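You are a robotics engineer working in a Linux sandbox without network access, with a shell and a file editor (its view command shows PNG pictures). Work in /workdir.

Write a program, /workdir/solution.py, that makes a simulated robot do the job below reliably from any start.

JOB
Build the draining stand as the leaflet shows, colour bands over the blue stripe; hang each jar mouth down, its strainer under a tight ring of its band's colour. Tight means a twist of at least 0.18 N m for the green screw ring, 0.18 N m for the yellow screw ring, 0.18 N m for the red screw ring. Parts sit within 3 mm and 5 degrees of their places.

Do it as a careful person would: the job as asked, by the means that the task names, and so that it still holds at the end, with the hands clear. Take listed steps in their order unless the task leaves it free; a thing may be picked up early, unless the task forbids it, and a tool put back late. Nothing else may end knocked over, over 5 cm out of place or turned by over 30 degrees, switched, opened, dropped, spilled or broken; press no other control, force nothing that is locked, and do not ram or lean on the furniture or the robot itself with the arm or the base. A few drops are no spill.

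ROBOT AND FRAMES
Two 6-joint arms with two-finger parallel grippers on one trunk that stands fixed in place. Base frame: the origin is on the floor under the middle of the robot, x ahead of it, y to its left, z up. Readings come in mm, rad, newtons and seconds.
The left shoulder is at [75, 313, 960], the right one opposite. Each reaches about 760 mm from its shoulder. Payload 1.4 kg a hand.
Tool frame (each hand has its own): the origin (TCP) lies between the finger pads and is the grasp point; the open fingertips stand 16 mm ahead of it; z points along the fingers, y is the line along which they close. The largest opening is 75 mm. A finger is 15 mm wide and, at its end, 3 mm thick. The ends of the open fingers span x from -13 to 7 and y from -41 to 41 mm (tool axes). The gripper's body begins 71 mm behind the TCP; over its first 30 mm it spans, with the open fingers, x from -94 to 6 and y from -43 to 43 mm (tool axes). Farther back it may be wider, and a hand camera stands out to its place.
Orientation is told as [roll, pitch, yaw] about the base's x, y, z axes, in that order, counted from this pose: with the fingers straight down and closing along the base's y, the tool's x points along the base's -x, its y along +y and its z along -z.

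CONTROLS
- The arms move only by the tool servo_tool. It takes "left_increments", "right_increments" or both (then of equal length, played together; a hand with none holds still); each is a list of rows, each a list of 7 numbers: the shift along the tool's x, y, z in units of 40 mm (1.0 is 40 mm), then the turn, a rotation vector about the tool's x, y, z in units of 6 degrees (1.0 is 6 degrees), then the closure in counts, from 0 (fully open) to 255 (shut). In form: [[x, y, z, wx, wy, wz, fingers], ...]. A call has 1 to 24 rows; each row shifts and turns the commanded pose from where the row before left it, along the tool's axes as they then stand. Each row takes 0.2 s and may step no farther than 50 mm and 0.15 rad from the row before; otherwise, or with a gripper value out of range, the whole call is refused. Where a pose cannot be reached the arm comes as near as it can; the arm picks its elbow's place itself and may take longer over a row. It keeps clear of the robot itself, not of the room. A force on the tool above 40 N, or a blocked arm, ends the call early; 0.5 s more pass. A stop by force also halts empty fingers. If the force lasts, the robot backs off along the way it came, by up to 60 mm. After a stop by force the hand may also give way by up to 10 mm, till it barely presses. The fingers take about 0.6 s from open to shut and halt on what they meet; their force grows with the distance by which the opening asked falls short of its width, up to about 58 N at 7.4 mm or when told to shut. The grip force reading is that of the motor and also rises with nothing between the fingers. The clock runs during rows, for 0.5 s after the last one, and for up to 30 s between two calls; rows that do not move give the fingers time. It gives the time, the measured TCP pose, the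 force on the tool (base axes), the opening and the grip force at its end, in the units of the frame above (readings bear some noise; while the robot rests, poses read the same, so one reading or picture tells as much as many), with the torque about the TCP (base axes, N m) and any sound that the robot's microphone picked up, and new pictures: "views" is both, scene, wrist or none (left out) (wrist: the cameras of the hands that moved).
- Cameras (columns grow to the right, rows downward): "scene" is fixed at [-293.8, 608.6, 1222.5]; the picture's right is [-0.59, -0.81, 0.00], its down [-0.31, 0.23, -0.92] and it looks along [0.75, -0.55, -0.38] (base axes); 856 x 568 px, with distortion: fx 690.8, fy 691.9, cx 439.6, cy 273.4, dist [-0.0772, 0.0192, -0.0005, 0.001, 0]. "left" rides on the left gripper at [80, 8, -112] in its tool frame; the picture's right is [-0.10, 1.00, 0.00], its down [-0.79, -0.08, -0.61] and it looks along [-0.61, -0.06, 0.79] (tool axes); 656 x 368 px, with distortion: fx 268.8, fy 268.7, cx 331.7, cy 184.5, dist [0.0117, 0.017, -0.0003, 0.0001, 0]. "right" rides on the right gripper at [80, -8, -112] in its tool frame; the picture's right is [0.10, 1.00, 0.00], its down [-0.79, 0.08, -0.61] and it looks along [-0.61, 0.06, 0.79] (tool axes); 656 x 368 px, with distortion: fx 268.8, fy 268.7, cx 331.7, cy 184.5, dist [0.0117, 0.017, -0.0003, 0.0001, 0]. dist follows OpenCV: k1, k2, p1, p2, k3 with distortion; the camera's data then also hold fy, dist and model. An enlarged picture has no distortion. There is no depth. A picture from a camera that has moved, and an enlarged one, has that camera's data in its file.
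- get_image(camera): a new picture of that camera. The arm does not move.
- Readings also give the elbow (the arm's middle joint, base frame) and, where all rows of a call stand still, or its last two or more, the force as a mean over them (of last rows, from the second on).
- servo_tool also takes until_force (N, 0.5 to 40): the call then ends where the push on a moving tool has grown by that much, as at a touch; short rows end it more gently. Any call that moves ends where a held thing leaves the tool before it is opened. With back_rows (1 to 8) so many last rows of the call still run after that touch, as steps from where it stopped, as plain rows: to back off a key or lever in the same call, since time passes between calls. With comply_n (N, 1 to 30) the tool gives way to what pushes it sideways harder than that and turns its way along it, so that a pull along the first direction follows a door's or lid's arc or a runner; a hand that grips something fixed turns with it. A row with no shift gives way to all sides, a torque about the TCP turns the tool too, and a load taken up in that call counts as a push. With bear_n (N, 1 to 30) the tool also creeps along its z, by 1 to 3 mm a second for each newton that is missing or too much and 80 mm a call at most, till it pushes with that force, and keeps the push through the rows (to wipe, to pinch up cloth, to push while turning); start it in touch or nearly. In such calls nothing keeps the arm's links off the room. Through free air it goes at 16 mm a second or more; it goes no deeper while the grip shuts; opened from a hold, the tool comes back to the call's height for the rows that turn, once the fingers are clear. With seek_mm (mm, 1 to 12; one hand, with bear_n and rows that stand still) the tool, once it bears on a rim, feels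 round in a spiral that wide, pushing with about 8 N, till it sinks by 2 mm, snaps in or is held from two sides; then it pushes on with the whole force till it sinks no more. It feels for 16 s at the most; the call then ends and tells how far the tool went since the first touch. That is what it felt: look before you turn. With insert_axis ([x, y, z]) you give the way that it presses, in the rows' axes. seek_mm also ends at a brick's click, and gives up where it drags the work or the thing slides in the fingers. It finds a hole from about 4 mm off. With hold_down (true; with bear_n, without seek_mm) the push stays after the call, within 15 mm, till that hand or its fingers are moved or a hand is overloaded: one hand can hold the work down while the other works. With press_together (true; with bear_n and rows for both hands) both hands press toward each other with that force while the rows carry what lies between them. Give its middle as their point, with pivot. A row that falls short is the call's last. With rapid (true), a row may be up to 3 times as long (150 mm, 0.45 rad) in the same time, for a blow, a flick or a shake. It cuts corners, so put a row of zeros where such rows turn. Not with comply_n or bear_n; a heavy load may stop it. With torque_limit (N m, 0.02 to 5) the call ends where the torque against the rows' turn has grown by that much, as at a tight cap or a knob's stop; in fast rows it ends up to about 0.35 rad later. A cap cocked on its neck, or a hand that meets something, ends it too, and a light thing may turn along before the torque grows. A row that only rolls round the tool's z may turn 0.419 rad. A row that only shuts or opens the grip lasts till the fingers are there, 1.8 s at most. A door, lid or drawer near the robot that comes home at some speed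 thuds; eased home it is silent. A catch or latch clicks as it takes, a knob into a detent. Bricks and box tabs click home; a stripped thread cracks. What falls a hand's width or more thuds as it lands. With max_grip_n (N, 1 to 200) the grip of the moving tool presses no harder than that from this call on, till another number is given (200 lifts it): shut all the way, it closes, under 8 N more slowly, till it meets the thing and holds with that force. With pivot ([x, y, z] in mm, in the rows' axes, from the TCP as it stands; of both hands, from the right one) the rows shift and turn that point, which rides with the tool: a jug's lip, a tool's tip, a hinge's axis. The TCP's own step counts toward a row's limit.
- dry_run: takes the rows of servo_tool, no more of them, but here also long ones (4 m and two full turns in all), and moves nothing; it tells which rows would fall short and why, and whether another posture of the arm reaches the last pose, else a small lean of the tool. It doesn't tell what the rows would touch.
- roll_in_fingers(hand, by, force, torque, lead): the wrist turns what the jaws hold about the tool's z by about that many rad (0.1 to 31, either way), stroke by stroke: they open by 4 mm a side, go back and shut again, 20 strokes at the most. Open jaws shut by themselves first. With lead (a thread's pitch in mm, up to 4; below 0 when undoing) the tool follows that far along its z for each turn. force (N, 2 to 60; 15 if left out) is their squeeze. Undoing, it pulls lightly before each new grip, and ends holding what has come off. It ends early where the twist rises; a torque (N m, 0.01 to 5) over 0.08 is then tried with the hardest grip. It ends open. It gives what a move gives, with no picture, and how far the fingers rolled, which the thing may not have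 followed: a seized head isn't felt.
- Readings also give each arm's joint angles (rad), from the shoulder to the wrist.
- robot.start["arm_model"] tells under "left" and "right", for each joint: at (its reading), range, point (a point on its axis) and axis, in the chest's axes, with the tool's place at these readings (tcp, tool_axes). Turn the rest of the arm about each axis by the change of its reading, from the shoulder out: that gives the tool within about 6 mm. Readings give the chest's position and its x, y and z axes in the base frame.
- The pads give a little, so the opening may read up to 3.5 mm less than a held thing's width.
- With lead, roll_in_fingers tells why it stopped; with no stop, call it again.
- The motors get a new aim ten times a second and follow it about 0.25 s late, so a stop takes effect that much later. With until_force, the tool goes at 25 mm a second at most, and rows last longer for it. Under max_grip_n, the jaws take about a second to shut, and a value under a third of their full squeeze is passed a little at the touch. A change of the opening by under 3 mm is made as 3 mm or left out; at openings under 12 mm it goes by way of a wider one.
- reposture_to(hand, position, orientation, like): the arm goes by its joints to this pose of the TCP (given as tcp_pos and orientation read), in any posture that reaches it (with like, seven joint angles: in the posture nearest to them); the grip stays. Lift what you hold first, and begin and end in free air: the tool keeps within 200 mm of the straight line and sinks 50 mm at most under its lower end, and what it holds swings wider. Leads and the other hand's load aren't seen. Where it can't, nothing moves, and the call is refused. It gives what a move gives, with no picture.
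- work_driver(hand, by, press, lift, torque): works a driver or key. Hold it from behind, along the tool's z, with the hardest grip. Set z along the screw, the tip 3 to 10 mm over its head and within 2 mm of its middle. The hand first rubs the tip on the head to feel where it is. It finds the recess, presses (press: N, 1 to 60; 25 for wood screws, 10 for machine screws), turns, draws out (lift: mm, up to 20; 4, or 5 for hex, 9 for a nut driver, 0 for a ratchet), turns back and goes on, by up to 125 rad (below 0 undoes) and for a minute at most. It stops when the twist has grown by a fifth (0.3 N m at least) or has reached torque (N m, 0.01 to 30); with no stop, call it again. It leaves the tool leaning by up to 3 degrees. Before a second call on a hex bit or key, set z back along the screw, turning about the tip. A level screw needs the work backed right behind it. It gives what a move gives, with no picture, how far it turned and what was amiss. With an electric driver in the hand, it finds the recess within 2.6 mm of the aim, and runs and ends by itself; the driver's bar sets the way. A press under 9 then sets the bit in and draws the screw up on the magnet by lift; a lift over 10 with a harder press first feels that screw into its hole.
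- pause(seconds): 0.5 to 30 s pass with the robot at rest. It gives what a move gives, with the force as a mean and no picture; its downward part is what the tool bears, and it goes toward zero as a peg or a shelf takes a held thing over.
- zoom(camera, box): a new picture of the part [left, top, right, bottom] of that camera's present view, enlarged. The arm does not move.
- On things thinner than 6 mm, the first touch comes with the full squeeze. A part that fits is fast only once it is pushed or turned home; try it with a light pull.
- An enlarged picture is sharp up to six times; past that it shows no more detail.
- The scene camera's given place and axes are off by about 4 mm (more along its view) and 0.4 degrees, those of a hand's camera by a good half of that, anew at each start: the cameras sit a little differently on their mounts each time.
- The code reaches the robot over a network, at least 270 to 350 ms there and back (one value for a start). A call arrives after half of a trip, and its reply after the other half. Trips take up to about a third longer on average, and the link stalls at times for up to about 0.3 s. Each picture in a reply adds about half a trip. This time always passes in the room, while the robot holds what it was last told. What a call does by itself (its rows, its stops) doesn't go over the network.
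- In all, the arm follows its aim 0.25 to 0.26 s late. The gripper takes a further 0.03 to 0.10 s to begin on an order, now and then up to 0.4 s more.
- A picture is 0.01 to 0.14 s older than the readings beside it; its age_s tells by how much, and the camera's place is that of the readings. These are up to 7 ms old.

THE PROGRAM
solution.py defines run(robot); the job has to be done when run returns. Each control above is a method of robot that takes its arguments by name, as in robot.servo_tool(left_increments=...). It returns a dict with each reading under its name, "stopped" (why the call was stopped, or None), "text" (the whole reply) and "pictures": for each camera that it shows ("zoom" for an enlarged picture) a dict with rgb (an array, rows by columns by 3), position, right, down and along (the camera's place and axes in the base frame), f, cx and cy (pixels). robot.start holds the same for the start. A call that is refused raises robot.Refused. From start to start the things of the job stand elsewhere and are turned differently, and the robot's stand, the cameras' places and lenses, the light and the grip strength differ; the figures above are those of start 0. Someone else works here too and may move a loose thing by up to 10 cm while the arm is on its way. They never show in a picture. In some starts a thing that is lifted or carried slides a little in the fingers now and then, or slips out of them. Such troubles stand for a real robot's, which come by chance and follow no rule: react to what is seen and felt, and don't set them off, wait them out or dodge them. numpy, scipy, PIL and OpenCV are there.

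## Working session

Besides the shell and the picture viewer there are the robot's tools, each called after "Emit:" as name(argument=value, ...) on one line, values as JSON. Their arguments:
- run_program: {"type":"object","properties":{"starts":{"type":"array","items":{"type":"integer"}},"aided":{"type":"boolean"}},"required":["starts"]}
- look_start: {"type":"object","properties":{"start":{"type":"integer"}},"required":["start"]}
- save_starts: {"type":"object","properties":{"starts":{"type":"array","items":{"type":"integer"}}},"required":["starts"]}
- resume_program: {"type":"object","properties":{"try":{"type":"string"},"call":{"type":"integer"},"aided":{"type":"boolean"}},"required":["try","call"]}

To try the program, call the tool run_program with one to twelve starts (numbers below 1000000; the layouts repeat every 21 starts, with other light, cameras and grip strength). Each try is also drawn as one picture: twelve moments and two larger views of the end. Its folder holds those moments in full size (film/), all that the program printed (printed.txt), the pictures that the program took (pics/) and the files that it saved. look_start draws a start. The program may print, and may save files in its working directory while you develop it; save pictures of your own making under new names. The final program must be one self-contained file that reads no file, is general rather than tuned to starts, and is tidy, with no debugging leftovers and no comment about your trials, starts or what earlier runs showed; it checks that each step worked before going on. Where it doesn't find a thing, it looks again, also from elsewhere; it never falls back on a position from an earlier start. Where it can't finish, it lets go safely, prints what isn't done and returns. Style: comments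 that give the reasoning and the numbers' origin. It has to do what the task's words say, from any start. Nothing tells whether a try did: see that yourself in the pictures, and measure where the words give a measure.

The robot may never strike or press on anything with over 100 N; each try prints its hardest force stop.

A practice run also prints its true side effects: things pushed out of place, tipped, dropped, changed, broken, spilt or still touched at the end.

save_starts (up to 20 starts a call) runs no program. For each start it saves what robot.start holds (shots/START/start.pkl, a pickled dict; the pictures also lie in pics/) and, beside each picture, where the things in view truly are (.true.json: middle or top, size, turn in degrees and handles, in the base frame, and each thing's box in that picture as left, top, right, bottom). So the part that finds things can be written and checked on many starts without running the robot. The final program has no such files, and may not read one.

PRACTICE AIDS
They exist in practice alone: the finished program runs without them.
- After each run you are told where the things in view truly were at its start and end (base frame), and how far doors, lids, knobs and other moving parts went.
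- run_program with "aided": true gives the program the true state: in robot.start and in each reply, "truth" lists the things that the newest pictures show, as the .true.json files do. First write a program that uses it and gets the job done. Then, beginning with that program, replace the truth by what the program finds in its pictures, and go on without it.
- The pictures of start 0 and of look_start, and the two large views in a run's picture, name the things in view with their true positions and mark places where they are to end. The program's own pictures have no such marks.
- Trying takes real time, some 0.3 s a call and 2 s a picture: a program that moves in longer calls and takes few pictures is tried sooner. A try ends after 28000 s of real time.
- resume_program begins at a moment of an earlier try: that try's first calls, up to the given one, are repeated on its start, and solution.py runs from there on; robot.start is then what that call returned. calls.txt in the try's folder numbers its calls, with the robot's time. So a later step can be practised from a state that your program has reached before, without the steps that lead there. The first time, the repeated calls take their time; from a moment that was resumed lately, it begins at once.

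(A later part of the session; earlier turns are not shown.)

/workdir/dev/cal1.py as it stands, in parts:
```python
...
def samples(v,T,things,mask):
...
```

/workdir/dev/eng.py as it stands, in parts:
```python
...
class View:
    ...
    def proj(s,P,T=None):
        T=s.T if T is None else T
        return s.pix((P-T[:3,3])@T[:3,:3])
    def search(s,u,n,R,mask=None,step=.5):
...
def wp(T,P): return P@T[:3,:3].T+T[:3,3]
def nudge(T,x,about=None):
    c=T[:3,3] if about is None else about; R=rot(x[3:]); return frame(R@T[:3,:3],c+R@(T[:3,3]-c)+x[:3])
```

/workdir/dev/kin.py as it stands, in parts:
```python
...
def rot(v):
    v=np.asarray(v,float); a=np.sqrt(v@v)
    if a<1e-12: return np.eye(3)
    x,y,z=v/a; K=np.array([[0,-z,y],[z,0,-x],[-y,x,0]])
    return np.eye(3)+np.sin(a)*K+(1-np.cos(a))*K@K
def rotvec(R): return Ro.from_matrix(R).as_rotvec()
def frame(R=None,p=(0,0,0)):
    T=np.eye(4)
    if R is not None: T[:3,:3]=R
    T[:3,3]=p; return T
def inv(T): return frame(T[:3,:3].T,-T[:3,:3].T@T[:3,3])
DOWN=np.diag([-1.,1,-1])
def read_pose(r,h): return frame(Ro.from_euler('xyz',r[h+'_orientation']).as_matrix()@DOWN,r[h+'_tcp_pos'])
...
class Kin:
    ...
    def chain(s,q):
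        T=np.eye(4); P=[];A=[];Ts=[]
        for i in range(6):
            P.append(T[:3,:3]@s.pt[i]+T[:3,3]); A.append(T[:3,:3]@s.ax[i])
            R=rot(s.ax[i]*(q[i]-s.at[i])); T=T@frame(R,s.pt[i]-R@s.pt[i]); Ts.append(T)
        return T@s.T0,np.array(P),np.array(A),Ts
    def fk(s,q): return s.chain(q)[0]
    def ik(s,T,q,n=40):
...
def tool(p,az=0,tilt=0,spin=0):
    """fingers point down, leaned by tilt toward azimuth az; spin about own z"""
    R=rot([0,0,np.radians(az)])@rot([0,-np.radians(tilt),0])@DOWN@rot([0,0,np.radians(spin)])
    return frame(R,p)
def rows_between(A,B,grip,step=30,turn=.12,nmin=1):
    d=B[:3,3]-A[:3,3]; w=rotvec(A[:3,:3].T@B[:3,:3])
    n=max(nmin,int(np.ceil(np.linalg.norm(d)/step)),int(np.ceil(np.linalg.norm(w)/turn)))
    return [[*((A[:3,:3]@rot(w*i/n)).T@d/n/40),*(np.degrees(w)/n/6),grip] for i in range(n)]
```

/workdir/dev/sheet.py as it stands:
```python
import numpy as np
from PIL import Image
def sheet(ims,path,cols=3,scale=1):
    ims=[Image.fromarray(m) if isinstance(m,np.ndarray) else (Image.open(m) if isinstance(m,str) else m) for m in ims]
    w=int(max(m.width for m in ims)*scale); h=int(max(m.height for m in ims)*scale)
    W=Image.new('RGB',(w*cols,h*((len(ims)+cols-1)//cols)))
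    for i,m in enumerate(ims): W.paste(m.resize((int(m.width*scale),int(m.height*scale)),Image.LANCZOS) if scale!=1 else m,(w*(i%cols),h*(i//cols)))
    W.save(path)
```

```bash
cd /workdir/dev; (python3 cal1.py 8 9 >/dev/null &  python3 cal1.py 14 > /dev/null; wait); cat > cal2.py <<'EOF'
import pickle,sys
from eng import *
from cal1 import samples
from scipy.optimize import least_squares
np.set_printoptions(precision=2,suppress=True,linewidth=200)
# free per-picture poses + free things, to get clean true camera poses
for s in sys.argv[1:]:
    out,things,M=pickle.load(open(f'cal1_{s}.pkl','rb'))
    out=[o for o in out if o[2]>.55 and o[3]>80]
    V=[View(o[0]['pictures'][o[0]['hand']]) for o in out]; Ts=[o[1] for o in out]
    T0=[t[1].copy() for t in things]
    for it,R in enumerate((3,2,2,1.5,1.5)):
        nv=len(V); n=6*nv+6*len(things); H=np.zeros((n,n)); g=np.zeros(n); E=[]
        for j,(v,T,o) in enumerate(zip(V,Ts,out)):
            P,I,u,nn=samples(v,T,things,M[o[0]['hand']]); off,st=v.search(u,nn,R); ok=st>4
            P,I,u,nn,off=P[ok],I[ok],u[ok],nn[ok],off[ok]
            G=np.stack([((v.proj(P+e*.1,T)-u)*nn).sum(1)/.1 for e in np.eye(3)],1)
            Jm=np.zeros((len(P),n)); Jm[:,6*j:6*j+6]=-np.c_[G,np.cross(P-T[:3,3],G)]
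            for i,(k,O) in enumerate(things):
                m=I==i; Jm[m,6*nv+6*i:6*nv+6*i+6]=np.c_[G[m],np.cross(P[m]-O[:3,3],G[m])]
            w=1/(1+(off/.5)**2)/.25; H+=Jm.T@(Jm*w[:,None]); g+=Jm.T@(w*off); E.append(off)
        for i,(k,O) in enumerate(things):
            w=1/np.array([.3,.3,.02,1e-4,1e-4,.005])**2; sl=slice(6*nv+6*i,6*nv+6*i+6)
            H[sl,sl]+=np.diag(w); g[sl]+=w*np.r_[T0[i][:3,3]-O[:3,3],rotvec(T0[i][:3,:3]@O[:3,:3].T)]
        x=np.linalg.solve(H,g); C=np.linalg.inv(H)
        Ts=[nudge(T,x[6*j:6*j+6]) for j,T in enumerate(Ts)]
        for i in range(len(things)): things[i][1]=nudge(things[i][1],x[6*nv+6*i:6*nv+6*i+6])
    print(s,nv,'median',np.median(np.abs(np.concatenate(E))))
    pickle.dump([(dict((k,v) for k,v in o[0].items() if k!='pictures'),v.T,T,H[6*j:6*j+6,6*j:6*j+6]) for j,(o,v,T) in enumerate(zip(out,V,Ts))],open(f'cal2_{s}.pkl','wb'))
EOF
python3 cal2.py 0 8 9 14
cat > cal3.py <<'EOF'
import pickle,sys
from eng import *
from scipy.optimize import least_squares
np.set_printoptions(precision=2,suppress=True,linewidth=200)
def torques(K,q):
    T,P,A,Ts=K.chain(q)
    pts=[(1,1.5,(P[1]+P[2])/2),(2,1.0,P[2]*.5+P[3]*.5),(3,.45,(P[3]+P[4])/2),(4,.4,(P[4]+P[5])/2),(5,.7,wp(T,np.array([-35,0,-90.])))]
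    return np.array([sum(np.cross(c-P[j],[0,0,-9.81*m])@A[j]/1000 for i,m,c in pts if i>=j) for j in range(6)])
for s in sys.argv[1:]:
    st=pickle.load(open(f'../shots/{s}/start.pkl','rb')); D=pickle.load(open(f'cal2_{s}.pkl','rb'))
    for h in('left','right'):
        K=Kin(st,h); d=[x for x in D if x[0]['hand']==h]
        Q=[np.array(x[0][h+'_joint angles'])[J] for x in d]; TQ=[torques(K,q) for q in Q]
        LAG=[K.ik(x[0]['cmd'],q)[0]-q for x,q in zip(d,Q)]
        def model(x,mode):
            e=[];raw=[]
            for (r,Tr,Tt,H),q,tq,lag in zip(d,Q,TQ,LAG):
                dq=x[:6]/57.3
                if 'flex' in mode: dq=dq+x[12:18]/57.3*tq
                if 'play' in mode: dq=dq+x[18:24]/57.3*np.tanh(tq/.05)
                if 'lag' in mode: dq=dq+x[24:30]/57.3*np.tanh(lag/.002)
                if 'gain' in mode: dq=dq+x[30:36]/57.3*(q-np.array([0,.5,1.5,1,1.57,0]))
                F=K.fk(q); rd=read_pose(r,h)
                T=K.fk(q+dq)@inv(F)@rd@frame(rot(x[9:12]/57.3),x[6:9])@inv(rd)@Tr
                er=np.r_[T[:3,3]-Tt[:3,3],rotvec(T[:3,:3]@Tt[:3,:3].T)]
                C=np.linalg.inv(H)*4+np.diag([.3,.3,.3,.001,.001,.001])**2
                e.append(np.linalg.cholesky(np.linalg.inv(C)).T@er)
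                raw.append(np.r_[(T@inv(Tr)@rd)[:3,3]-(Tt@inv(Tr)@rd)[:3,3],er[3:]*57.3])
            return np.concatenate(e),np.array(raw)
        for mode in('','flex','play','lag','gain','flex play lag gain'):
            r=least_squares(lambda x:np.r_[model(x,mode)[0],x/3],np.zeros(36),loss='soft_l1',f_scale=2,max_nfev=12)
            e,raw=model(r.x,mode)
            print(s,h,len(d),mode or 'offs','cost %.0f'%r.cost,'med',np.median(np.abs(raw),0),'\n     off',r.x[:6],'mount',r.x[6:12],*[(n,r.x[12+6*i:18+6*i]) for i,n in enumerate(('flex','play','lag','gain')) if n in mode])
EOF
python3 cal3.py 0 | sed 's/array//g'
```

```text
0 45 median 0.24462112039327621
8 44 median 0.2071090042591095
9 41 median 0.2460072934627533
14 44 median 0.3316573202610016
0 left 23 offs cost 357 med [2.02 1.78 0.99 0.16 0.41 0.17] 
     off [-0.29 -0.22  1.35 -2.17 -0.95  0.38] mount [ 2.1   1.35 -9.14  0.14 -0.48 -1.08]
0 left 23 flex cost 303 med [1.34 2.26 0.74 0.17 0.31 0.17] 
     off [-0.4  -2.45  0.03 -1.39 -1.08  0.3 ] mount [ 1.34  1.   -0.96  0.01 -0.4  -1.06] ('flex', ([-0.  ,  0.13,  0.22,  0.61,  1.03,  0.04]))
0 left 23 play cost 348 med [1.8  1.74 1.06 0.18 0.38 0.17] 
     off [-0.25 -0.18  0.55 -1.94 -0.94  0.08] mount [ 2.36  1.33 -7.21  0.13 -0.46 -1.43] ('play', ([-0.  , -0.18,  0.55,  0.11,  0.1 ,  0.17]))
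0 left 23 lag cost 328 med [2.46 1.84 1.01 0.18 0.44 0.15] 
     off [-0.3  -0.33  0.01 -2.12 -0.98  0.55] mount [ 1.83  1.32 -9.17  0.09 -0.5  -0.93] ('lag', ([-0.1 ,  0.09, -1.47, -0.12, -0.08, -0.04]))
0 left 23 gain cost 250 med [1.17 1.41 0.64 0.17 0.28 0.27] 
     off [-0.43 -0.92  1.44 -1.68 -1.02  0.12] mount [ 1.58  0.64 -4.84  0.04 -0.45 -1.29] ('gain', ([ 0.27,  0.25, -0.52, -0.68, -0.55, -0.02]))
0 left 23 flex play lag gain cost 214 med [1.43 1.47 0.68 0.2  0.31 0.21] 
     off [-0.43 -1.23  0.48 -1.49 -1.04  0.37] mount [ 1.47  0.86 -2.28  0.   -0.44 -1.07] ('flex', ([ 0.  ,  0.15, -0.03,  0.34, -0.63,  0.01])) ('play', ([-0.  , -1.23,  0.48,  0.1 ,  0.09,  0.05])) ('lag', ([-0.11, -0.02, -0.4 , -0.01, -0.07, -0.07])) ('gain', ([ 0.31, -0.39, -0.2 , -0.46, -0.53,  0.04]))
0 right 22 offs cost 358 med [0.97 1.59 1.17 0.14 0.18 0.11] 
     off [ 0.89 -0.79  1.29 -2.28  1.5   0.94] mount [-1.74  1.02 -7.61  0.09 -0.41 -0.39]
0 right 22 flex cost 279 med [0.95 1.64 0.78 0.13 0.19 0.1 ] 
     off [ 0.93 -2.22  1.85 -1.98  1.62  0.73] mount [-2.55  0.99 -4.33 -0.03 -0.35 -0.15] ('flex', ([-0.  ,  0.12, -0.1 ,  0.36,  1.2 , -1.49]))
0 right 22 play cost 355 med [0.89 1.69 1.16 0.15 0.2  0.12] 
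     off [ 0.91 -0.42  0.62 -2.32  1.51  1.04] mount [-1.65  0.93 -7.17  0.1  -0.37 -0.47] ('play', ([-0.  , -0.42,  0.62,  0.14,  0.07, -0.1 ]))
0 right 22 lag cost 336 med [0.88 1.76 1.34 0.18 0.18 0.11] 
     off [ 0.89 -0.93  1.24 -2.14  1.46  0.77] mount [-1.79  1.09 -6.69  0.16 -0.35 -0.23] ('lag', ([-0.05,  0.09, -0.04, -0.03, -0.11, -0.  ]))
0 right 22 gain cost 273 med [0.93 1.58 0.78 0.15 0.28 0.1 ] 
     off [ 0.88 -1.12  1.04 -1.41  1.59  0.85] mount [-2.57  1.24 -2.95  0.   -0.41 -0.28] ('gain', ([ 0.1 ,  0.8 , -0.21, -0.67, -0.75,  0.06]))
0 right 22 flex play lag gain cost 257 med [0.88 1.55 0.95 0.13 0.26 0.08] 
     off [ 0.83 -1.14  1.07 -1.34  1.52  0.91] mount [-2.58  1.4  -1.84  0.08 -0.4  -0.4 ] ('flex', ([ 0.  ,  0.11, -0.24, -0.18, -0.58,  0.01])) ('play', ([ 0.  , -1.14,  1.07,  0.36,  0.02, -0.11])) ('lag', ([-0.04,  0.13,  0.09,  0.02, -0.07, -0.09])) ('gain', ([ 0.08, -0.24, -0.33, -1.11, -0.97,  0.11]))
```

```bash
cd /workdir/dev; cat > cal4.py <<'EOF'
import pickle,sys
from eng import *
np.set_printoptions(precision=2,suppress=True,linewidth=220)
def torques(K,q):
    T,P,A,Ts=K.chain(q)
    pts=[(1,1.5,(P[1]+P[2])/2),(2,1.0,P[2]*.5+P[3]*.5),(3,.45,(P[3]+P[4])/2),(4,.4,(P[4]+P[5])/2),(5,.7,wp(T,np.array([-35,0,-90.])))]
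    return np.array([sum(np.cross(c-P[j],[0,0,-9.81*m])@A[j]/1000 for i,m,c in pts if i>=j) for j in range(6)])
def basis(K,q,lag,c):
    T,P,A,Ts=K.chain(q); tq=torques(K,q)
    tw=lambda a,p:np.r_[np.cross(a,c-p),a]/57.3
    tr=lambda a:np.r_[a,0,0,0]
    Jq=np.array([tw(A[i],P[i]) for i in range(6)])
    B={'off':(Jq,2),'mount':(np.array([tr(a) for a in T[:3,:3].T]+[tw(a,c) for a in T[:3,:3].T]),np.array([2.5]*3+[.3]*3)),
       'tool':(np.array([tr(a) for a in T[:3,:3].T]+[tw(a,T[:3,3]) for a in T[:3,:3].T]),np.array([3]*3+[2]*3)),
       'flex':(Jq*tq[:,None],.5),'play':(Jq*np.tanh(tq/.05)[:,None],.3),'lag':(Jq*np.tanh(lag/.002)[:,None],.3),
       'gain':(Jq*(q-np.array([0,.5,1.5,1,1.57,0]))[:,None],1),
       'sin':(np.vstack([Jq*np.sin(q)[:,None],Jq*np.cos(q)[:,None]]),1),
       'sin2':(np.vstack([Jq*np.sin(2*q)[:,None],Jq*np.cos(2*q)[:,None]]),.5),
       'base':(np.array([tr(a) for a in np.eye(3)]+[tw(a,P[0]) for a in np.eye(3)]),np.array([4]*3+[1]*3)),
       'tilt':(np.array([tw(a,P[i]) for i in range(1,6) for a in Ts[i][:3,:3].T]),.5),
       'len':(np.array([tr(a) for i in range(0,5) for a in Ts[i][:3,:3].T]),1.5),
       'zoom':(np.array([tr(T[:3,:3]@[-.61,0,.79])*(c[2]-740)/100]),1)}
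    return B
def run(s,h,modes,show=False):
    st=pickle.load(open(f'../shots/{s}/start.pkl','rb')); D=pickle.load(open(f'cal2_{s}.pkl','rb'))
    K=Kin(st,h); d=[x for x in D if x[0]['hand']==h]; A=[];y=[];W=[];lev=[]
    for r,Tr,Tt,H in d:
        q=np.array(r[h+'_joint angles'])[J]; B=basis(K,q,K.ik(r['cmd'],q)[0]-q,Tr[:3,3])
        A.append(np.vstack([B[m][0] for m in modes]).T); sig=np.concatenate([np.ones(len(B[m][0]))*B[m][1] for m in modes])
        y.append(np.r_[Tt[:3,3]-Tr[:3,3],rotvec(Tt[:3,:3]@Tr[:3,:3].T)])
        W.append(np.linalg.inv(np.linalg.inv(H)*4+np.diag([.4,.4,.4,.0015,.0015,.0015])**2)); lev.append(np.array(r[h+'_tcp_pos'])-Tr[:3,3])
    def solve(idx):
        w=np.ones(len(A))
        for _ in range(4):
            x=np.linalg.solve(sum(w[i]*A[i].T@W[i]@A[i] for i in idx)+np.diag(1/sig**2),sum(w[i]*A[i].T@W[i]@y[i] for i in idx))
            w=np.array([1/(1+(y[i]-A[i]@x)@W[i]@(y[i]-A[i]@x)/30) for i in range(len(A))])
        return x
    E=[]
    for k in range(len(A)):
        e=y[k]-A[k]@solve([i for i in range(len(A)) if i!=k]); E.append(np.r_[e[:3]+np.cross(e[3:],lev[k]),e[3:]*57.3,e@W[k]@e])
    if show:
        x=solve(range(len(A))); i=0; o=''
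        for m in modes: n=len(B[m][0]); o+=' %s %s'%(m,x[i:i+n]); i+=n
        print(s,h,o)
    return np.array(E)
if __name__=='__main__':
  for modes in ['off mount','off mount base','off mount base flex','off mount base gain','off mount base lag','off mount base sin','off mount base sin sin2','off mount base tilt','off mount base len','off mount base tool','off mount base tilt len','off mount base tilt len flex','off mount base tilt len flex gain lag play zoom','off mount tilt len flex','mount base tool']:
    E=np.vstack([run(s,h,modes.split()) for s in(0,8,9,14) for h in('left','right')])
    print('%-50s'%modes,np.median(np.abs(E),0))
EOF
python3 cal4.py
```

```text
off mount                                          [ 1.64  1.7   1.29  0.25  0.27  0.14 43.35]
off mount base                                     [ 0.64  0.84  0.76  0.1   0.13  0.14 10.59]
off mount base flex                                [0.68 0.76 0.51 0.09 0.12 0.13 7.87]
off mount base gain                                [0.59 0.74 0.5  0.08 0.1  0.12 7.74]
off mount base lag                                 [0.7  0.71 0.77 0.11 0.14 0.09 9.63]
off mount base sin                                 [0.59 0.73 0.53 0.08 0.1  0.13 9.05]
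off mount base sin sin2                            [0.59 0.8  0.52 0.09 0.11 0.14 9.81]
off mount base tilt                                [ 0.67  0.79  0.74  0.11  0.13  0.14 11.2 ]
off mount base len                                 [0.59 0.73 0.57 0.11 0.12 0.14 9.11]
off mount base tool                                [ 0.66  0.85  0.75  0.11  0.13  0.14 10.58]
off mount base tilt len                            [ 0.58  0.71  0.57  0.12  0.13  0.14 10.21]
off mount base tilt len flex                       [0.6  0.68 0.44 0.09 0.11 0.13 8.01]
off mount base tilt len flex gain lag play zoom    [0.55 0.64 0.57 0.08 0.11 0.1  6.54]
off mount tilt len flex                            [ 1.41  1.98  0.86  0.28  0.23  0.15 32.24]
mount base tool                                    [ 0.94  1.83  1.68  0.51  0.29  0.16 78.73]
```

```bash
cd /workdir/dev; python3 -c "
from cal4 import *
for modes in ['off mount base flex lag','off mount base flex lag play','off mount base gain lag','off mount base flex gain lag', 'off mount base flex lag zoom', 'off mount base flex lag len']:
    E=np.vstack([run(s,h,modes.split(),modes=='off mount base flex lag') for s in(0,8,9,14) for h in('left','right')])
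    print('%-50s'%modes,np.median(np.abs(E),0))
"
```

```text
0 left  off [-0.32 -0.25 -0.47 -1.63 -1.14  1.36] mount [ 1.25  0.83 -2.8  -0.09 -0.25 -0.05] base [-5.1   1.06 -0.71 -0.04 -0.62  0.08] flex [ 0.    0.05  0.14  0.31  0.72 -0.01] lag [-0.09 -0.02 -0.03 -0.01 -0.08 -0.06]
0 right  off [ 0.27 -0.09  0.09 -2.14  1.41  0.1 ] mount [-1.42 -0.33 -1.76 -0.2  -0.33  0.02] base [-6.67  3.61  2.52 -0.14 -0.67  0.07] flex [ 0.    0.06  0.03  0.37  0.56 -0.03] lag [-0.09 -0.02 -0.02  0.01 -0.1   0.01]
8 left  off [-0.26  0.3  -0.18  3.3  -1.09 -0.29] mount [ 0.62  0.56 -0.22  0.36 -0.08 -0.01] base [13.28  1.51 -6.    0.13 -1.21  0.06] flex [ 0.    0.07  0.01  0.51  0.55 -0.03] lag [-0.12 -0.06 -0.01  0.02 -0.07 -0.11]
8 right  off [ 0.09  0.58  0.4  -0.31  0.21 -1.48] mount [ 0.12 -2.78  1.01 -0.    0.    0.05] base [ 2.65  2.19 -0.27 -0.01 -1.41  0.02] flex [ 0.    0.05 -0.    0.41  0.55  0.17] lag [-0.14 -0.04 -0.03 -0.03 -0.05 -0.06]
9 left  off [-0.13 -0.01 -0.28 -1.02 -0.04  6.48] mount [ 0.41 -2.01 -0.91 -0.06  0.01 -0.08] base [-3.67  3.6  -4.07 -0.07 -0.91  0.03] flex [0.   0.05 0.01 0.37 0.66 0.08] lag [-0.09 -0.01 -0.04 -0.02 -0.02 -0.05]
9 right  off [-0.47 -0.88  0.81  2.14 -2.1   0.94] mount [-0.93  1.45 -0.86 -0.05 -0.27 -0.02] base [11.78 -2.07 -3.03 -0.32 -0.2  -0.12] flex [ 0.    0.06 -0.09  0.47  0.76 -0.05] lag [-0.11 -0.03  0.   -0.   -0.03 -0.06]
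14 left  off [ 0.11 -0.25  0.29 -2.43  0.88  3.61] mount [-3.74 -0.02  2.79 -0.06  0.13 -0.09] base [-8.29  0.05 -0.14 -0.06 -0.86 -0.03] flex [ 0.    0.06 -0.    0.41  0.88  0.15] lag [ 0.06 -0.04 -0.01 -0.03 -0.05 -0.04]
14 right  off [-0.33  1.35  0.29 -0.68 -1.06  1.52] mount [ 0.    1.16  1.01 -0.13 -0.25 -0.  ] base [-1.45 -0.44  2.5   0.   -1.17 -0.08] flex [ 0.    0.02 -0.08  0.45  1.15 -0.04] lag [-0.1  -0.01 -0.03 -0.01 -0.04 -0.06]
off mount base flex lag                            [0.63 0.58 0.5  0.08 0.12 0.08 6.62]
off mount base flex lag play                       [0.61 0.57 0.51 0.07 0.12 0.09 6.67]
off mount base gain lag                            [0.5  0.6  0.51 0.07 0.12 0.09 5.87]
off mount base flex gain lag                       [0.57 0.59 0.5  0.07 0.12 0.09 6.32]
off mount base flex lag zoom                       [0.64 0.57 0.53 0.08 0.12 0.08 6.51]
off mount base flex lag len                        [0.56 0.54 0.48 0.08 0.11 0.09 6.08]
```

```bash
cd /workdir/dev; python3 -c "
import pickle,numpy as np
from kin import *
np.set_printoptions(precision=4,suppress=True,linewidth=200)
for s in (0,5,9):
  st=pickle.load(open(f'../shots/{s}/start.pkl','rb'))
  for h in('left','right'):
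    K=Kin(st,h); q=np.array([0,0,0,0,np.pi/2,0]); T,P,A,_=K.chain(q); print(h,st['chest position']); 
    if s==0: print(np.c_[P,A,K.rng]); print(T)
    else: print(P.round(1).ravel(),T[:3,3])
    p=st['pictures'][h]; C=inv(read_pose(st,h))@frame(np.array([p['right'],p['down'],p['along']]).T,p['position']); print(C[:3].ravel(),p['f'],p['cx'],p['cy'],p['dist'],p['rgb'].shape)
for s in range(21):
  st=pickle.load(open(f'../shots/{s}/start.pkl','rb')); print(s,[(st['pictures'][h]['f'],st['pictures'][h]['rgb'].shape[:2]) for h in('left','right')],st['left_tcp_pos'],st['right_tcp_pos'],st['left_grip_width'])
"
```

```text
left [0.0, -0.1, 960.0]
[[  60.      299.9     919.1       0.        0.       -1.       -2.5831    3.0194]
 [  80.0384  299.8754  960.        0.        1.        0.       -1.5359    2.0595]
 [  79.9723  299.8784 1224.0284    0.        1.        0.        0.0349    3.0543]
 [  19.9817  299.8654 1469.0392    0.        1.       -0.       -1.5359    1.5359]
 [ -19.501   299.9213 1543.0479   -1.        0.        0.0001    0.0349    3.1067]
 [  20.0074  299.9203 1578.3513   -0.0001   -0.       -1.       -2.0595    2.0595]]
[[   1.        0.        0.0001   64.008 ]
 [  -0.        1.        0.      299.899 ]
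 [  -0.0001   -0.        1.     1709.3396]
 [   0.        0.        0.        1.    ]]
[  -0.0974   -0.7869   -0.6092   79.188     0.9952   -0.0779   -0.0587    8.1928   -0.0012   -0.6121    0.7907 -112.2646] 268.8 331.7 184.5 [ 0.0117  0.017  -0.0003  0.0001  0.    ] (368, 656, 3)
right [0.0, -0.1, 960.0]
[[  60.     -300.1     919.1       0.        0.        1.       -2.5831    3.0194]
 [  79.9912 -300.1167  960.        0.0001    1.        0.       -1.5359    2.0595]
 [  79.9226 -300.0499 1224.044     0.0001    1.        0.        0.0349    3.0543]
 [  19.9715 -300.0919 1469.1162    0.0001    1.        0.       -1.5359    1.5359]
 [ -19.4699 -300.0741 1543.0558    1.       -0.0001    0.0001    0.0349    3.1067]
 [  20.0071 -300.1306 1578.4228   -0.0001    0.0001    1.       -2.0595    2.0595]]
[[   1.        0.       -0.0001   63.9301]
 [  -0.        1.        0.0001 -300.1351]
 [   0.0001   -0.0001    1.     1709.4259]
 [   0.        0.        0.        1.    ]]
[   0.0985   -0.7871   -0.609    79.1508    0.9952    0.0771    0.0613   -8.3758   -0.0012   -0.6121    0.7907 -111.2522] 268.8 331.7 184.5 [ 0.0117  0.017  -0.0003  0.0001  0.    ] (368, 656, 3)
left [0.1, -0.0, 960.0]
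[  60.   300.   919.1   80.   300.   960.    80.   300.  1224.    20.   300.  1469.   -19.4  300.  1543.    20.1  300.  1578.3] [  64.1031  300.0649 1709.3271]
[  -0.0973   -0.7861   -0.6104   80.0583    0.9952   -0.0764   -0.0602    8.3606    0.0007   -0.6133    0.7898 -112.6603] 268.8 331.7 184.5 [ 0.0117  0.017  -0.0003  0.0001  0.    ] (368, 656, 3)
right [0.1, -0.0, 960.0]
[  60.2 -300.   919.1   80.2 -299.9  960.    80.2 -299.9 1224.    20.3 -300.  1469.   -19.2 -300.  1543.    20.3 -300.  1578.3] [  64.3354 -299.9349 1709.3011]
[   0.0982   -0.7862   -0.6102   79.0344    0.9952    0.0786    0.0589   -6.7521    0.0017   -0.613     0.7901 -111.2979] 268.8 331.7 184.5 [ 0.0117  0.017  -0.0003  0.0001  0.    ] (368, 656, 3)
left [0.0, 0.1, 960.0]
[  60.   300.1  919.1   80.   300.   960.    80.   300.1 1224.    20.   300.1 1468.9  -19.5  300.1 1542.9   19.9  300.1 1578.2] [  63.9078  300.093  1709.2472]
[  -0.0979   -0.7873   -0.6087   80.1247    0.9952   -0.0758   -0.0619    7.4098    0.0027   -0.6118    0.791  -112.4723] 268.8 331.7 184.5 [ 0.0117  0.017  -0.0003  0.0001  0.    ] (368, 656, 3)
right [0.0, 0.1, 960.0]
[  60.  -299.9  919.1   80.  -299.9  960.    80.  -299.9 1223.9   19.9 -299.9 1468.9  -19.6 -299.9 1543.    19.9 -299.9 1578.2] [  63.866  -299.9293 1709.2742]
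[   0.0997   -0.7869   -0.609    80.2662    0.995     0.0798    0.0598   -6.959     0.0016   -0.612     0.7909 -111.1409] 268.8 331.7 184.5 [ 0.0117  0.017  -0.0003  0.0001  0.    ] (368, 656, 3)
0 [(268.8, (368, 656)), (268.8, (368, 656))] [239.6, 486.4, 1004.9] [280.4, -436.9, 1006.3] 74.9
1 [(268.8, (368, 656)), (268.8, (368, 656))] [300.7, 143.3, 972.8] [315.8, -109.7, 987.7] 75.0
2 [(268.8, (368, 656)), (268.8, (368, 656))] [302.5, 256.2, 982.6] [371.2, -456.9, 949.6] 75.1
3 [(268.8, (368, 656)), (268.8, (368, 656))] [304.1, 136.7, 983.2] [361.8, -157.2, 949.8] 74.9
4 [(268.8, (368, 656)), (268.8, (368, 656))] [327.9, 300.4, 1019.0] [272.0, -8.4, 970.1] 74.9
5 [(268.8, (368, 656)), (268.8, (368, 656))] [313.7, 240.5, 1009.0] [367.3, -464.1, 948.1] 75.0
6 [(268.8, (368, 656)), (268.8, (368, 656))] [284.0, 177.0, 1019.7] [293.0, -415.7, 999.9] 75.0
7 [(268.8, (368, 656)), (268.8, (368, 656))] [304.6, 135.9, 985.3] [263.9, -67.0, 996.7] 74.9
8 [(268.8, (368, 656)), (268.8, (368, 656))] [282.0, 178.5, 1006.2] [282.4, -434.5, 1015.7] 74.9
9 [(268.8, (368, 656)), (268.8, (368, 656))] [179.6, 531.6, 1015.6] [309.6, -367.9, 948.1] 75.1
10 [(268.8, (368, 656)), (268.8, (368, 656))] [307.3, 129.3, 1012.3] [312.8, -115.7, 994.9] 75.0
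11 [(268.8, (368, 656)), (268.8, (368, 656))] [354.7, 167.8, 950.7] [309.3, -125.3, 950.5] 75.0
12 [(268.8, (368, 656)), (268.8, (368, 656))] [299.5, 259.9, 950.1] [295.0, -413.8, 995.3] 75.0
13 [(268.8, (368, 656)), (268.8, (368, 656))] [333.2, 213.8, 949.6] [313.7, -111.9, 991.3] 75.0
14 [(268.8, (368, 656)), (268.8, (368, 656))] [309.6, 119.6, 950.2] [297.6, -151.4, 995.2] 75.0
15 [(268.8, (368, 656)), (268.8, (368, 656))] [348.0, 260.3, 949.2] [271.5, -21.9, 979.5] 75.0
16 [(268.8, (368, 656)), (268.8, (368, 656))] [383.8, 235.1, 951.0] [307.3, -130.2, 950.6] 75.0
17 [(268.8, (368, 656)), (268.8, (368, 656))] [330.1, 266.3, 950.7] [268.1, -36.5, 949.6] 75.0
18 [(268.8, (368, 656)), (268.8, (368, 656))] [292.0, 163.7, 991.5] [307.5, -130.7, 973.8] 75.0
19 [(268.8, (368, 656)), (268.8, (368, 656))] [221.7, 507.9, 992.7] [371.8, -457.4, 947.7] 75.0
20 [(268.8, (368, 656)), (268.8, (368, 656))] [318.4, 97.2, 971.6] [309.8, -121.6, 995.2] 74.9
```

```bash
cd /workdir/dev; python3 -c "
import pickle,numpy as np,cv2
from sheet import *
for h in ('left','right'):
  ims=[pickle.load(open(f'../shots/{s}/start.pkl','rb'))['pictures'][h]['rgb'] for s in range(21)]
  m=np.mean([cv2.GaussianBlur(i,(0,0),.7).max(2)<60 for i in ims],0)
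  Image.fromarray((255-m*255).astype(np.uint8)).resize((1312,736),Image.BICUBIC).save(f'../view/m_{h}.png')
sheet(['../view/m_left.png','../view/m_right.png'],'../view/a.png',1,.75)
"
```

```text
(no output)
```

View /workdir/view/a.png

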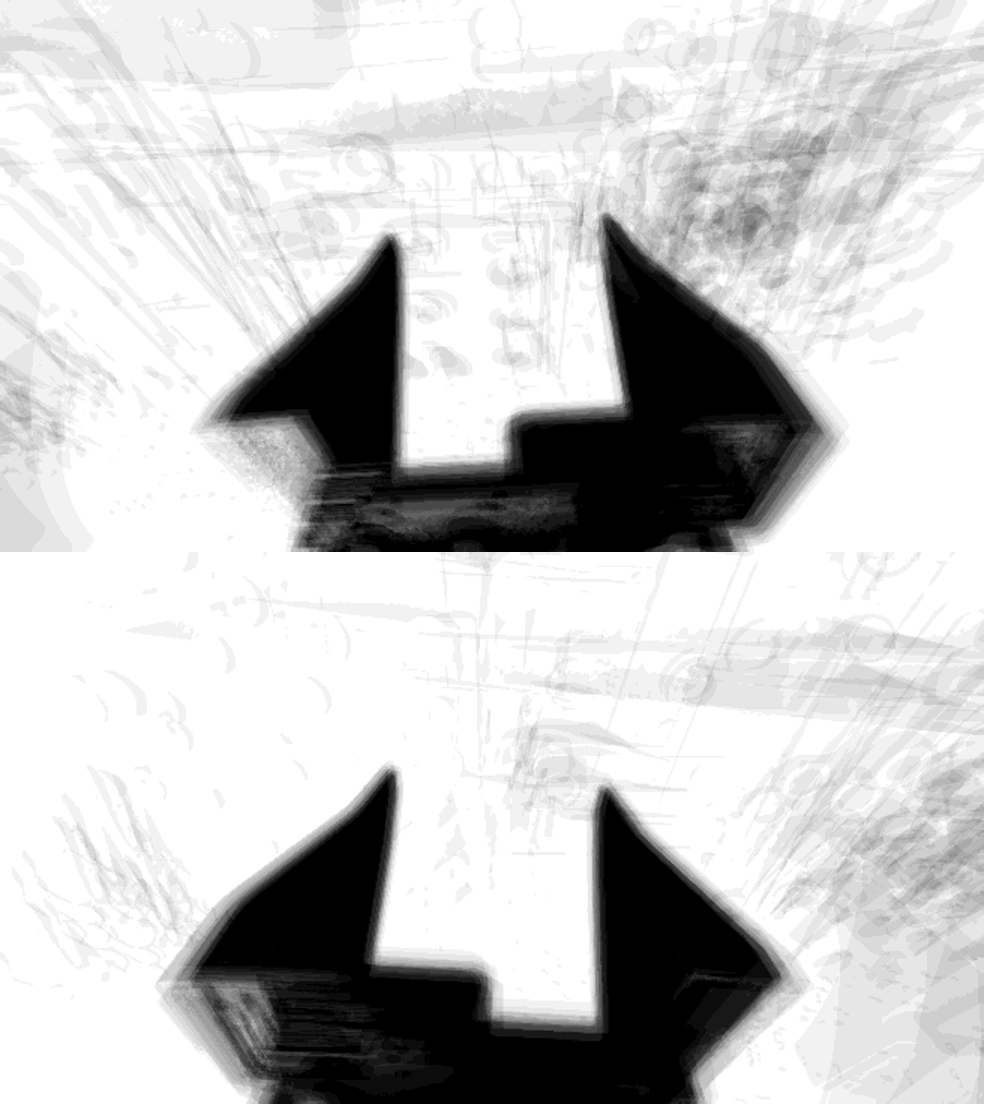

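```bash
cd /workdir/dev; cat > k2.py <<'EOF'
from kin import *
def axis_rot(a,k):
    a=np.asarray(a,float); c,s=np.cos(a),np.sin(a); R=np.zeros(a.shape+(3,3)); i,j=(k+1)%3,(k+2)%3
    R[...,k,k]=1;R[...,i,i]=c;R[...,j,j]=c;R[...,j,i]=s;R[...,i,j]=-s; return R
SG={'left':np.array([-1,1,1,1,-1,-1.]),'right':np.ones(6)}; Z=np.array([0,0,0,0,np.pi/2,0]); BASE={'left':np.array([60,300,960.]),'right':np.array([60,-300,960.])}
def ang(r,h): return SG[h]*(np.array(r[h+'_joint angles'])[J]-Z)
def fk(a,h):
    p2,p3,p4=np.cumsum(a[1:4]); r=20+264*np.sin(p2)-60*np.cos(p3)+245*np.sin(p3)+74*np.sin(p4); z=264*np.cos(p2)+60*np.sin(p3)+245*np.cos(p3)+74*np.cos(p4)
    R=axis_rot(a[0],2)@axis_rot(p4,1)@axis_rot(a[4],0)@axis_rot(a[5],2)
    return frame(R,BASE[h]+[r*np.cos(a[0]),r*np.sin(a[0]),z]+R@[44,0,166.3])
def ik(T,h):
    R=T[:3,:3]; W=T[:3,3]-R@[44,0,166.3]-BASE[h]; az=np.arctan2(W[1],W[0]); M=axis_rot(-az,2)@R
    a5=-np.arcsin(M[1,2]); p4=np.arctan2(M[0,2],M[2,2])%(2*np.pi); a6=np.arctan2(M[1,0],M[1,1])
    r=np.hypot(*W[:2])-20-74*np.sin(p4); z=W[2]-74*np.cos(p4); L2=np.hypot(60,245); c=(r*r+z*z-264**2-L2**2)/(2*264*L2)
    if abs(c)>.975: return None
    e=np.arccos(c); p2=np.arctan2(r,z)-np.arctan2(L2*np.sin(e),264+L2*c); a3=e+np.arctan2(60,245)
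    a=np.array([az,p2,a3,p4-p2-a3,a5,a6])
    return a if (np.abs(a[3:])<[1.5,1.4,2.02]).all() and -1.5<p2<2.02 and a3<3 else None
class Rig:
    def __init__(s,robot):
        s.robot=robot; s.r=robot.start; s.cmd={h:ik(read_pose(s.r,h),h) for h in SG}; s.grip={h:0 for h in SG}
    def path(s,h,A,**o):
        rows=[]
        for a in A: rows+=rows_between(fk(s.cmd[h],h),fk(a,h),s.grip[h],48,.145); s.cmd[h]=np.array(a)
        for i in range(0,len(rows),24):
            s.r=s.robot.servo_tool(**{h+'_increments':[[float(x) for x in a] for a in rows[i:i+24]]},**o)
            if s.r['stopped']: print('STOP',s.r['stopped'])
        return s.r
    def go(s,h,a,step=.07,still=0,**o):
        n=int(np.ceil(np.abs(a-s.cmd[h]).max()/step-1e-9)) or 1
        return s.path(h,[s.cmd[h]+(a-s.cmd[h])*min(1,i/n) for i in range(1,n+1+still)],**o)
    def read(s,h): return ik(read_pose(s.r,h),h)
EOF
cd ..; cat > solution.py <<'EOF'
import sys, os, time, pickle
sys.path.insert(0,'/workdir/dev')
from k2 import *
from PIL import Image
np.set_printoptions(precision=2,suppress=True,linewidth=200)
def aimed(h,P,d,dist,u,v,C):
    """tool pose whose camera looks along d at P from dist, P at pixel u,v"""
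    d=np.array(d,float); d/=np.linalg.norm(d); ray=np.array([(u-331.7)/268.8,(v-184.5)/268.8,1]); ray/=np.linalg.norm(ray); best=None
    R0=Ro.align_vectors([d],[ray])[0].as_matrix()
    for roll in np.radians(np.arange(0,360,10)):
        T=frame(rot(d*roll)@R0,P-d*dist)@inv(C); a=ik(T,h)
        if a is None: continue
        low=min((T@[x,y,z,1])[2] for x,y,z in[(0,41,16),(0,-41,16),(-94,50,-71),(-94,-50,-71),(80,0,-112)])
        if low<858 or (T@[-94,0,-71,1])[0]>690 or T[0,3]>690: continue
        c=abs(a[5])+abs(a[4])
        if best is None or c<best[0]: best=(c,a)
    return best and best[1]
def run(robot):
    g=Rig(robot); st=robot.start; log=[]; s=os.getcwd().split('start')[1]
    if s=='0':
        C={h:inv(read_pose(st,h))@frame(np.array([st['pictures'][h][k] for k in('right','down','along')]).T,st['pictures'][h]['position']) for h in SG}
        jobs=[('left','sock',[540,214,756],d,190) for d in([.1,0,-1],[.6,0,-1],[.2,.6,-1],[.3,-.6,-1])]
        jobs+=[('left','leg',[598,347,800],d,210) for d in([.4,0,-1],[1,0,-.8],[.2,-1,-.9],[.3,1,-1])]
        jobs+=[('left','bar',[410,494,769],d,200) for d in([0,0,-1],[.8,0,-.8],[0,.8,-.8])]
        jobs+=[('left','ring',[409,383,757],d,190) for d in([0,0,-1],[1,0,-.8])]
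        jobs+=[('right','str',[430,-221,755],d,190) for d in([0,0,-1],[1,0,-.7])]
        jobs+=[('left','jar',[425,72,825],d,170) for d in([0,0,-1],[.5,-1,-.6],[.5,-.6,-1])]
        home=dict(g.cmd)
        for h,n,P,d,dist in jobs:
            a=aimed(h,np.array(P,float),d,dist,331,85,C[h])
            if a is None: print('none',n,d); continue
            if n=='jar' or n=='str': g.go('left',home['left'])
            if n=='jar': g.go('right',home['right'])
            off=np.radians([-.32,-.25,-.47,-1.63,-1.14,1.36] if h=='left' else [.27,-.09,.09,-2.14,1.41,.1])*SG[h]+np.radians([0,-.4,.3,.4,0,0])
            up=fk(g.cmd[h],h); up[2,3]+=40; b=ik(up,h)
            if b is not None: g.go(h,b)
            r=g.go(h,a-off,still=2,views='wrist'); z=robot.zoom(camera=h,box=[331-120,85-67,331+120,85+67])
            log.append((h,n,r,z['pictures']['zoom']))
    else:
        h='right'
        if s=='2':
            for az,tilt,spin,grip in((0,0,0,0),(0,0,90,0),(0,0,-90,0),(0,0,45,255),(0,60,0,128),(-60,70,0,0)):
                g.grip[h]=grip; r=g.go(h,ik(tool([380,-420,930],az,tilt,spin),h),still=4,views='scene'); log.append((h,'grip',r,None))
        for h in SG:
            g.go(h,ik(tool([400,300 if h=='left' else -300,1000],0,45),h))
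            for grip in(0,60,120,180,255):
                g.grip[h]=grip; r=g.go(h,g.cmd[h],still=5,views='wrist'); log.append((h,'finger',r,None)); print(grip,r[h+'_grip_width'],r[h+'_gripper_force'])
            g.grip[h]=0
        h='left'
        for P,tilt in(([350,300,950],0),([560,300,950],35)):
            a0=ik(tool(P,0,tilt),h); pat=np.array([1,1,-1,1,1,1.])
            g.go(h,a0-np.radians(8)*pat); x=-8
            for dx,step in((6,2),(1,1),(.3,1),(.3,1),(.3,1),(0,1),(-.3,1),(-.3,1),(-.3,1),(-.3,1),(-.3,1),(-1,1),(-4,.4),(6,.4),(-6,4),(0,1)):
                x+=dx; g.go(h,a0+np.radians(x)*pat,step=np.radians(step)); print('%5.1f'%dx,np.degrees(g.cmd[h]-g.read(h))*pat,g.r['left_ft_force'],g.r['left_torque'])
        T=tool([400,250,930],-20,20,30); t=g.r['time']
        g.r=robot.reposture_to(hand=h,position=[400,250,930],orientation=[float(x) for x in Ro.from_matrix(T[:3,:3]@DOWN).as_euler('xyz')]); g.cmd[h]=ik(T,h)
        print('repost',g.r['time']-t,np.degrees(g.cmd[h]-g.read(h)),g.r['text'][-300:])
        g.go(h,g.cmd[h]+.1); print(np.degrees(g.cmd[h]-g.read(h)))
        g.go(h,g.cmd[h]-.1); print(np.degrees(g.cmd[h]-g.read(h)))
    pickle.dump(log,open('log.pkl','wb'))
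EOF
```

```text
(no output)
```

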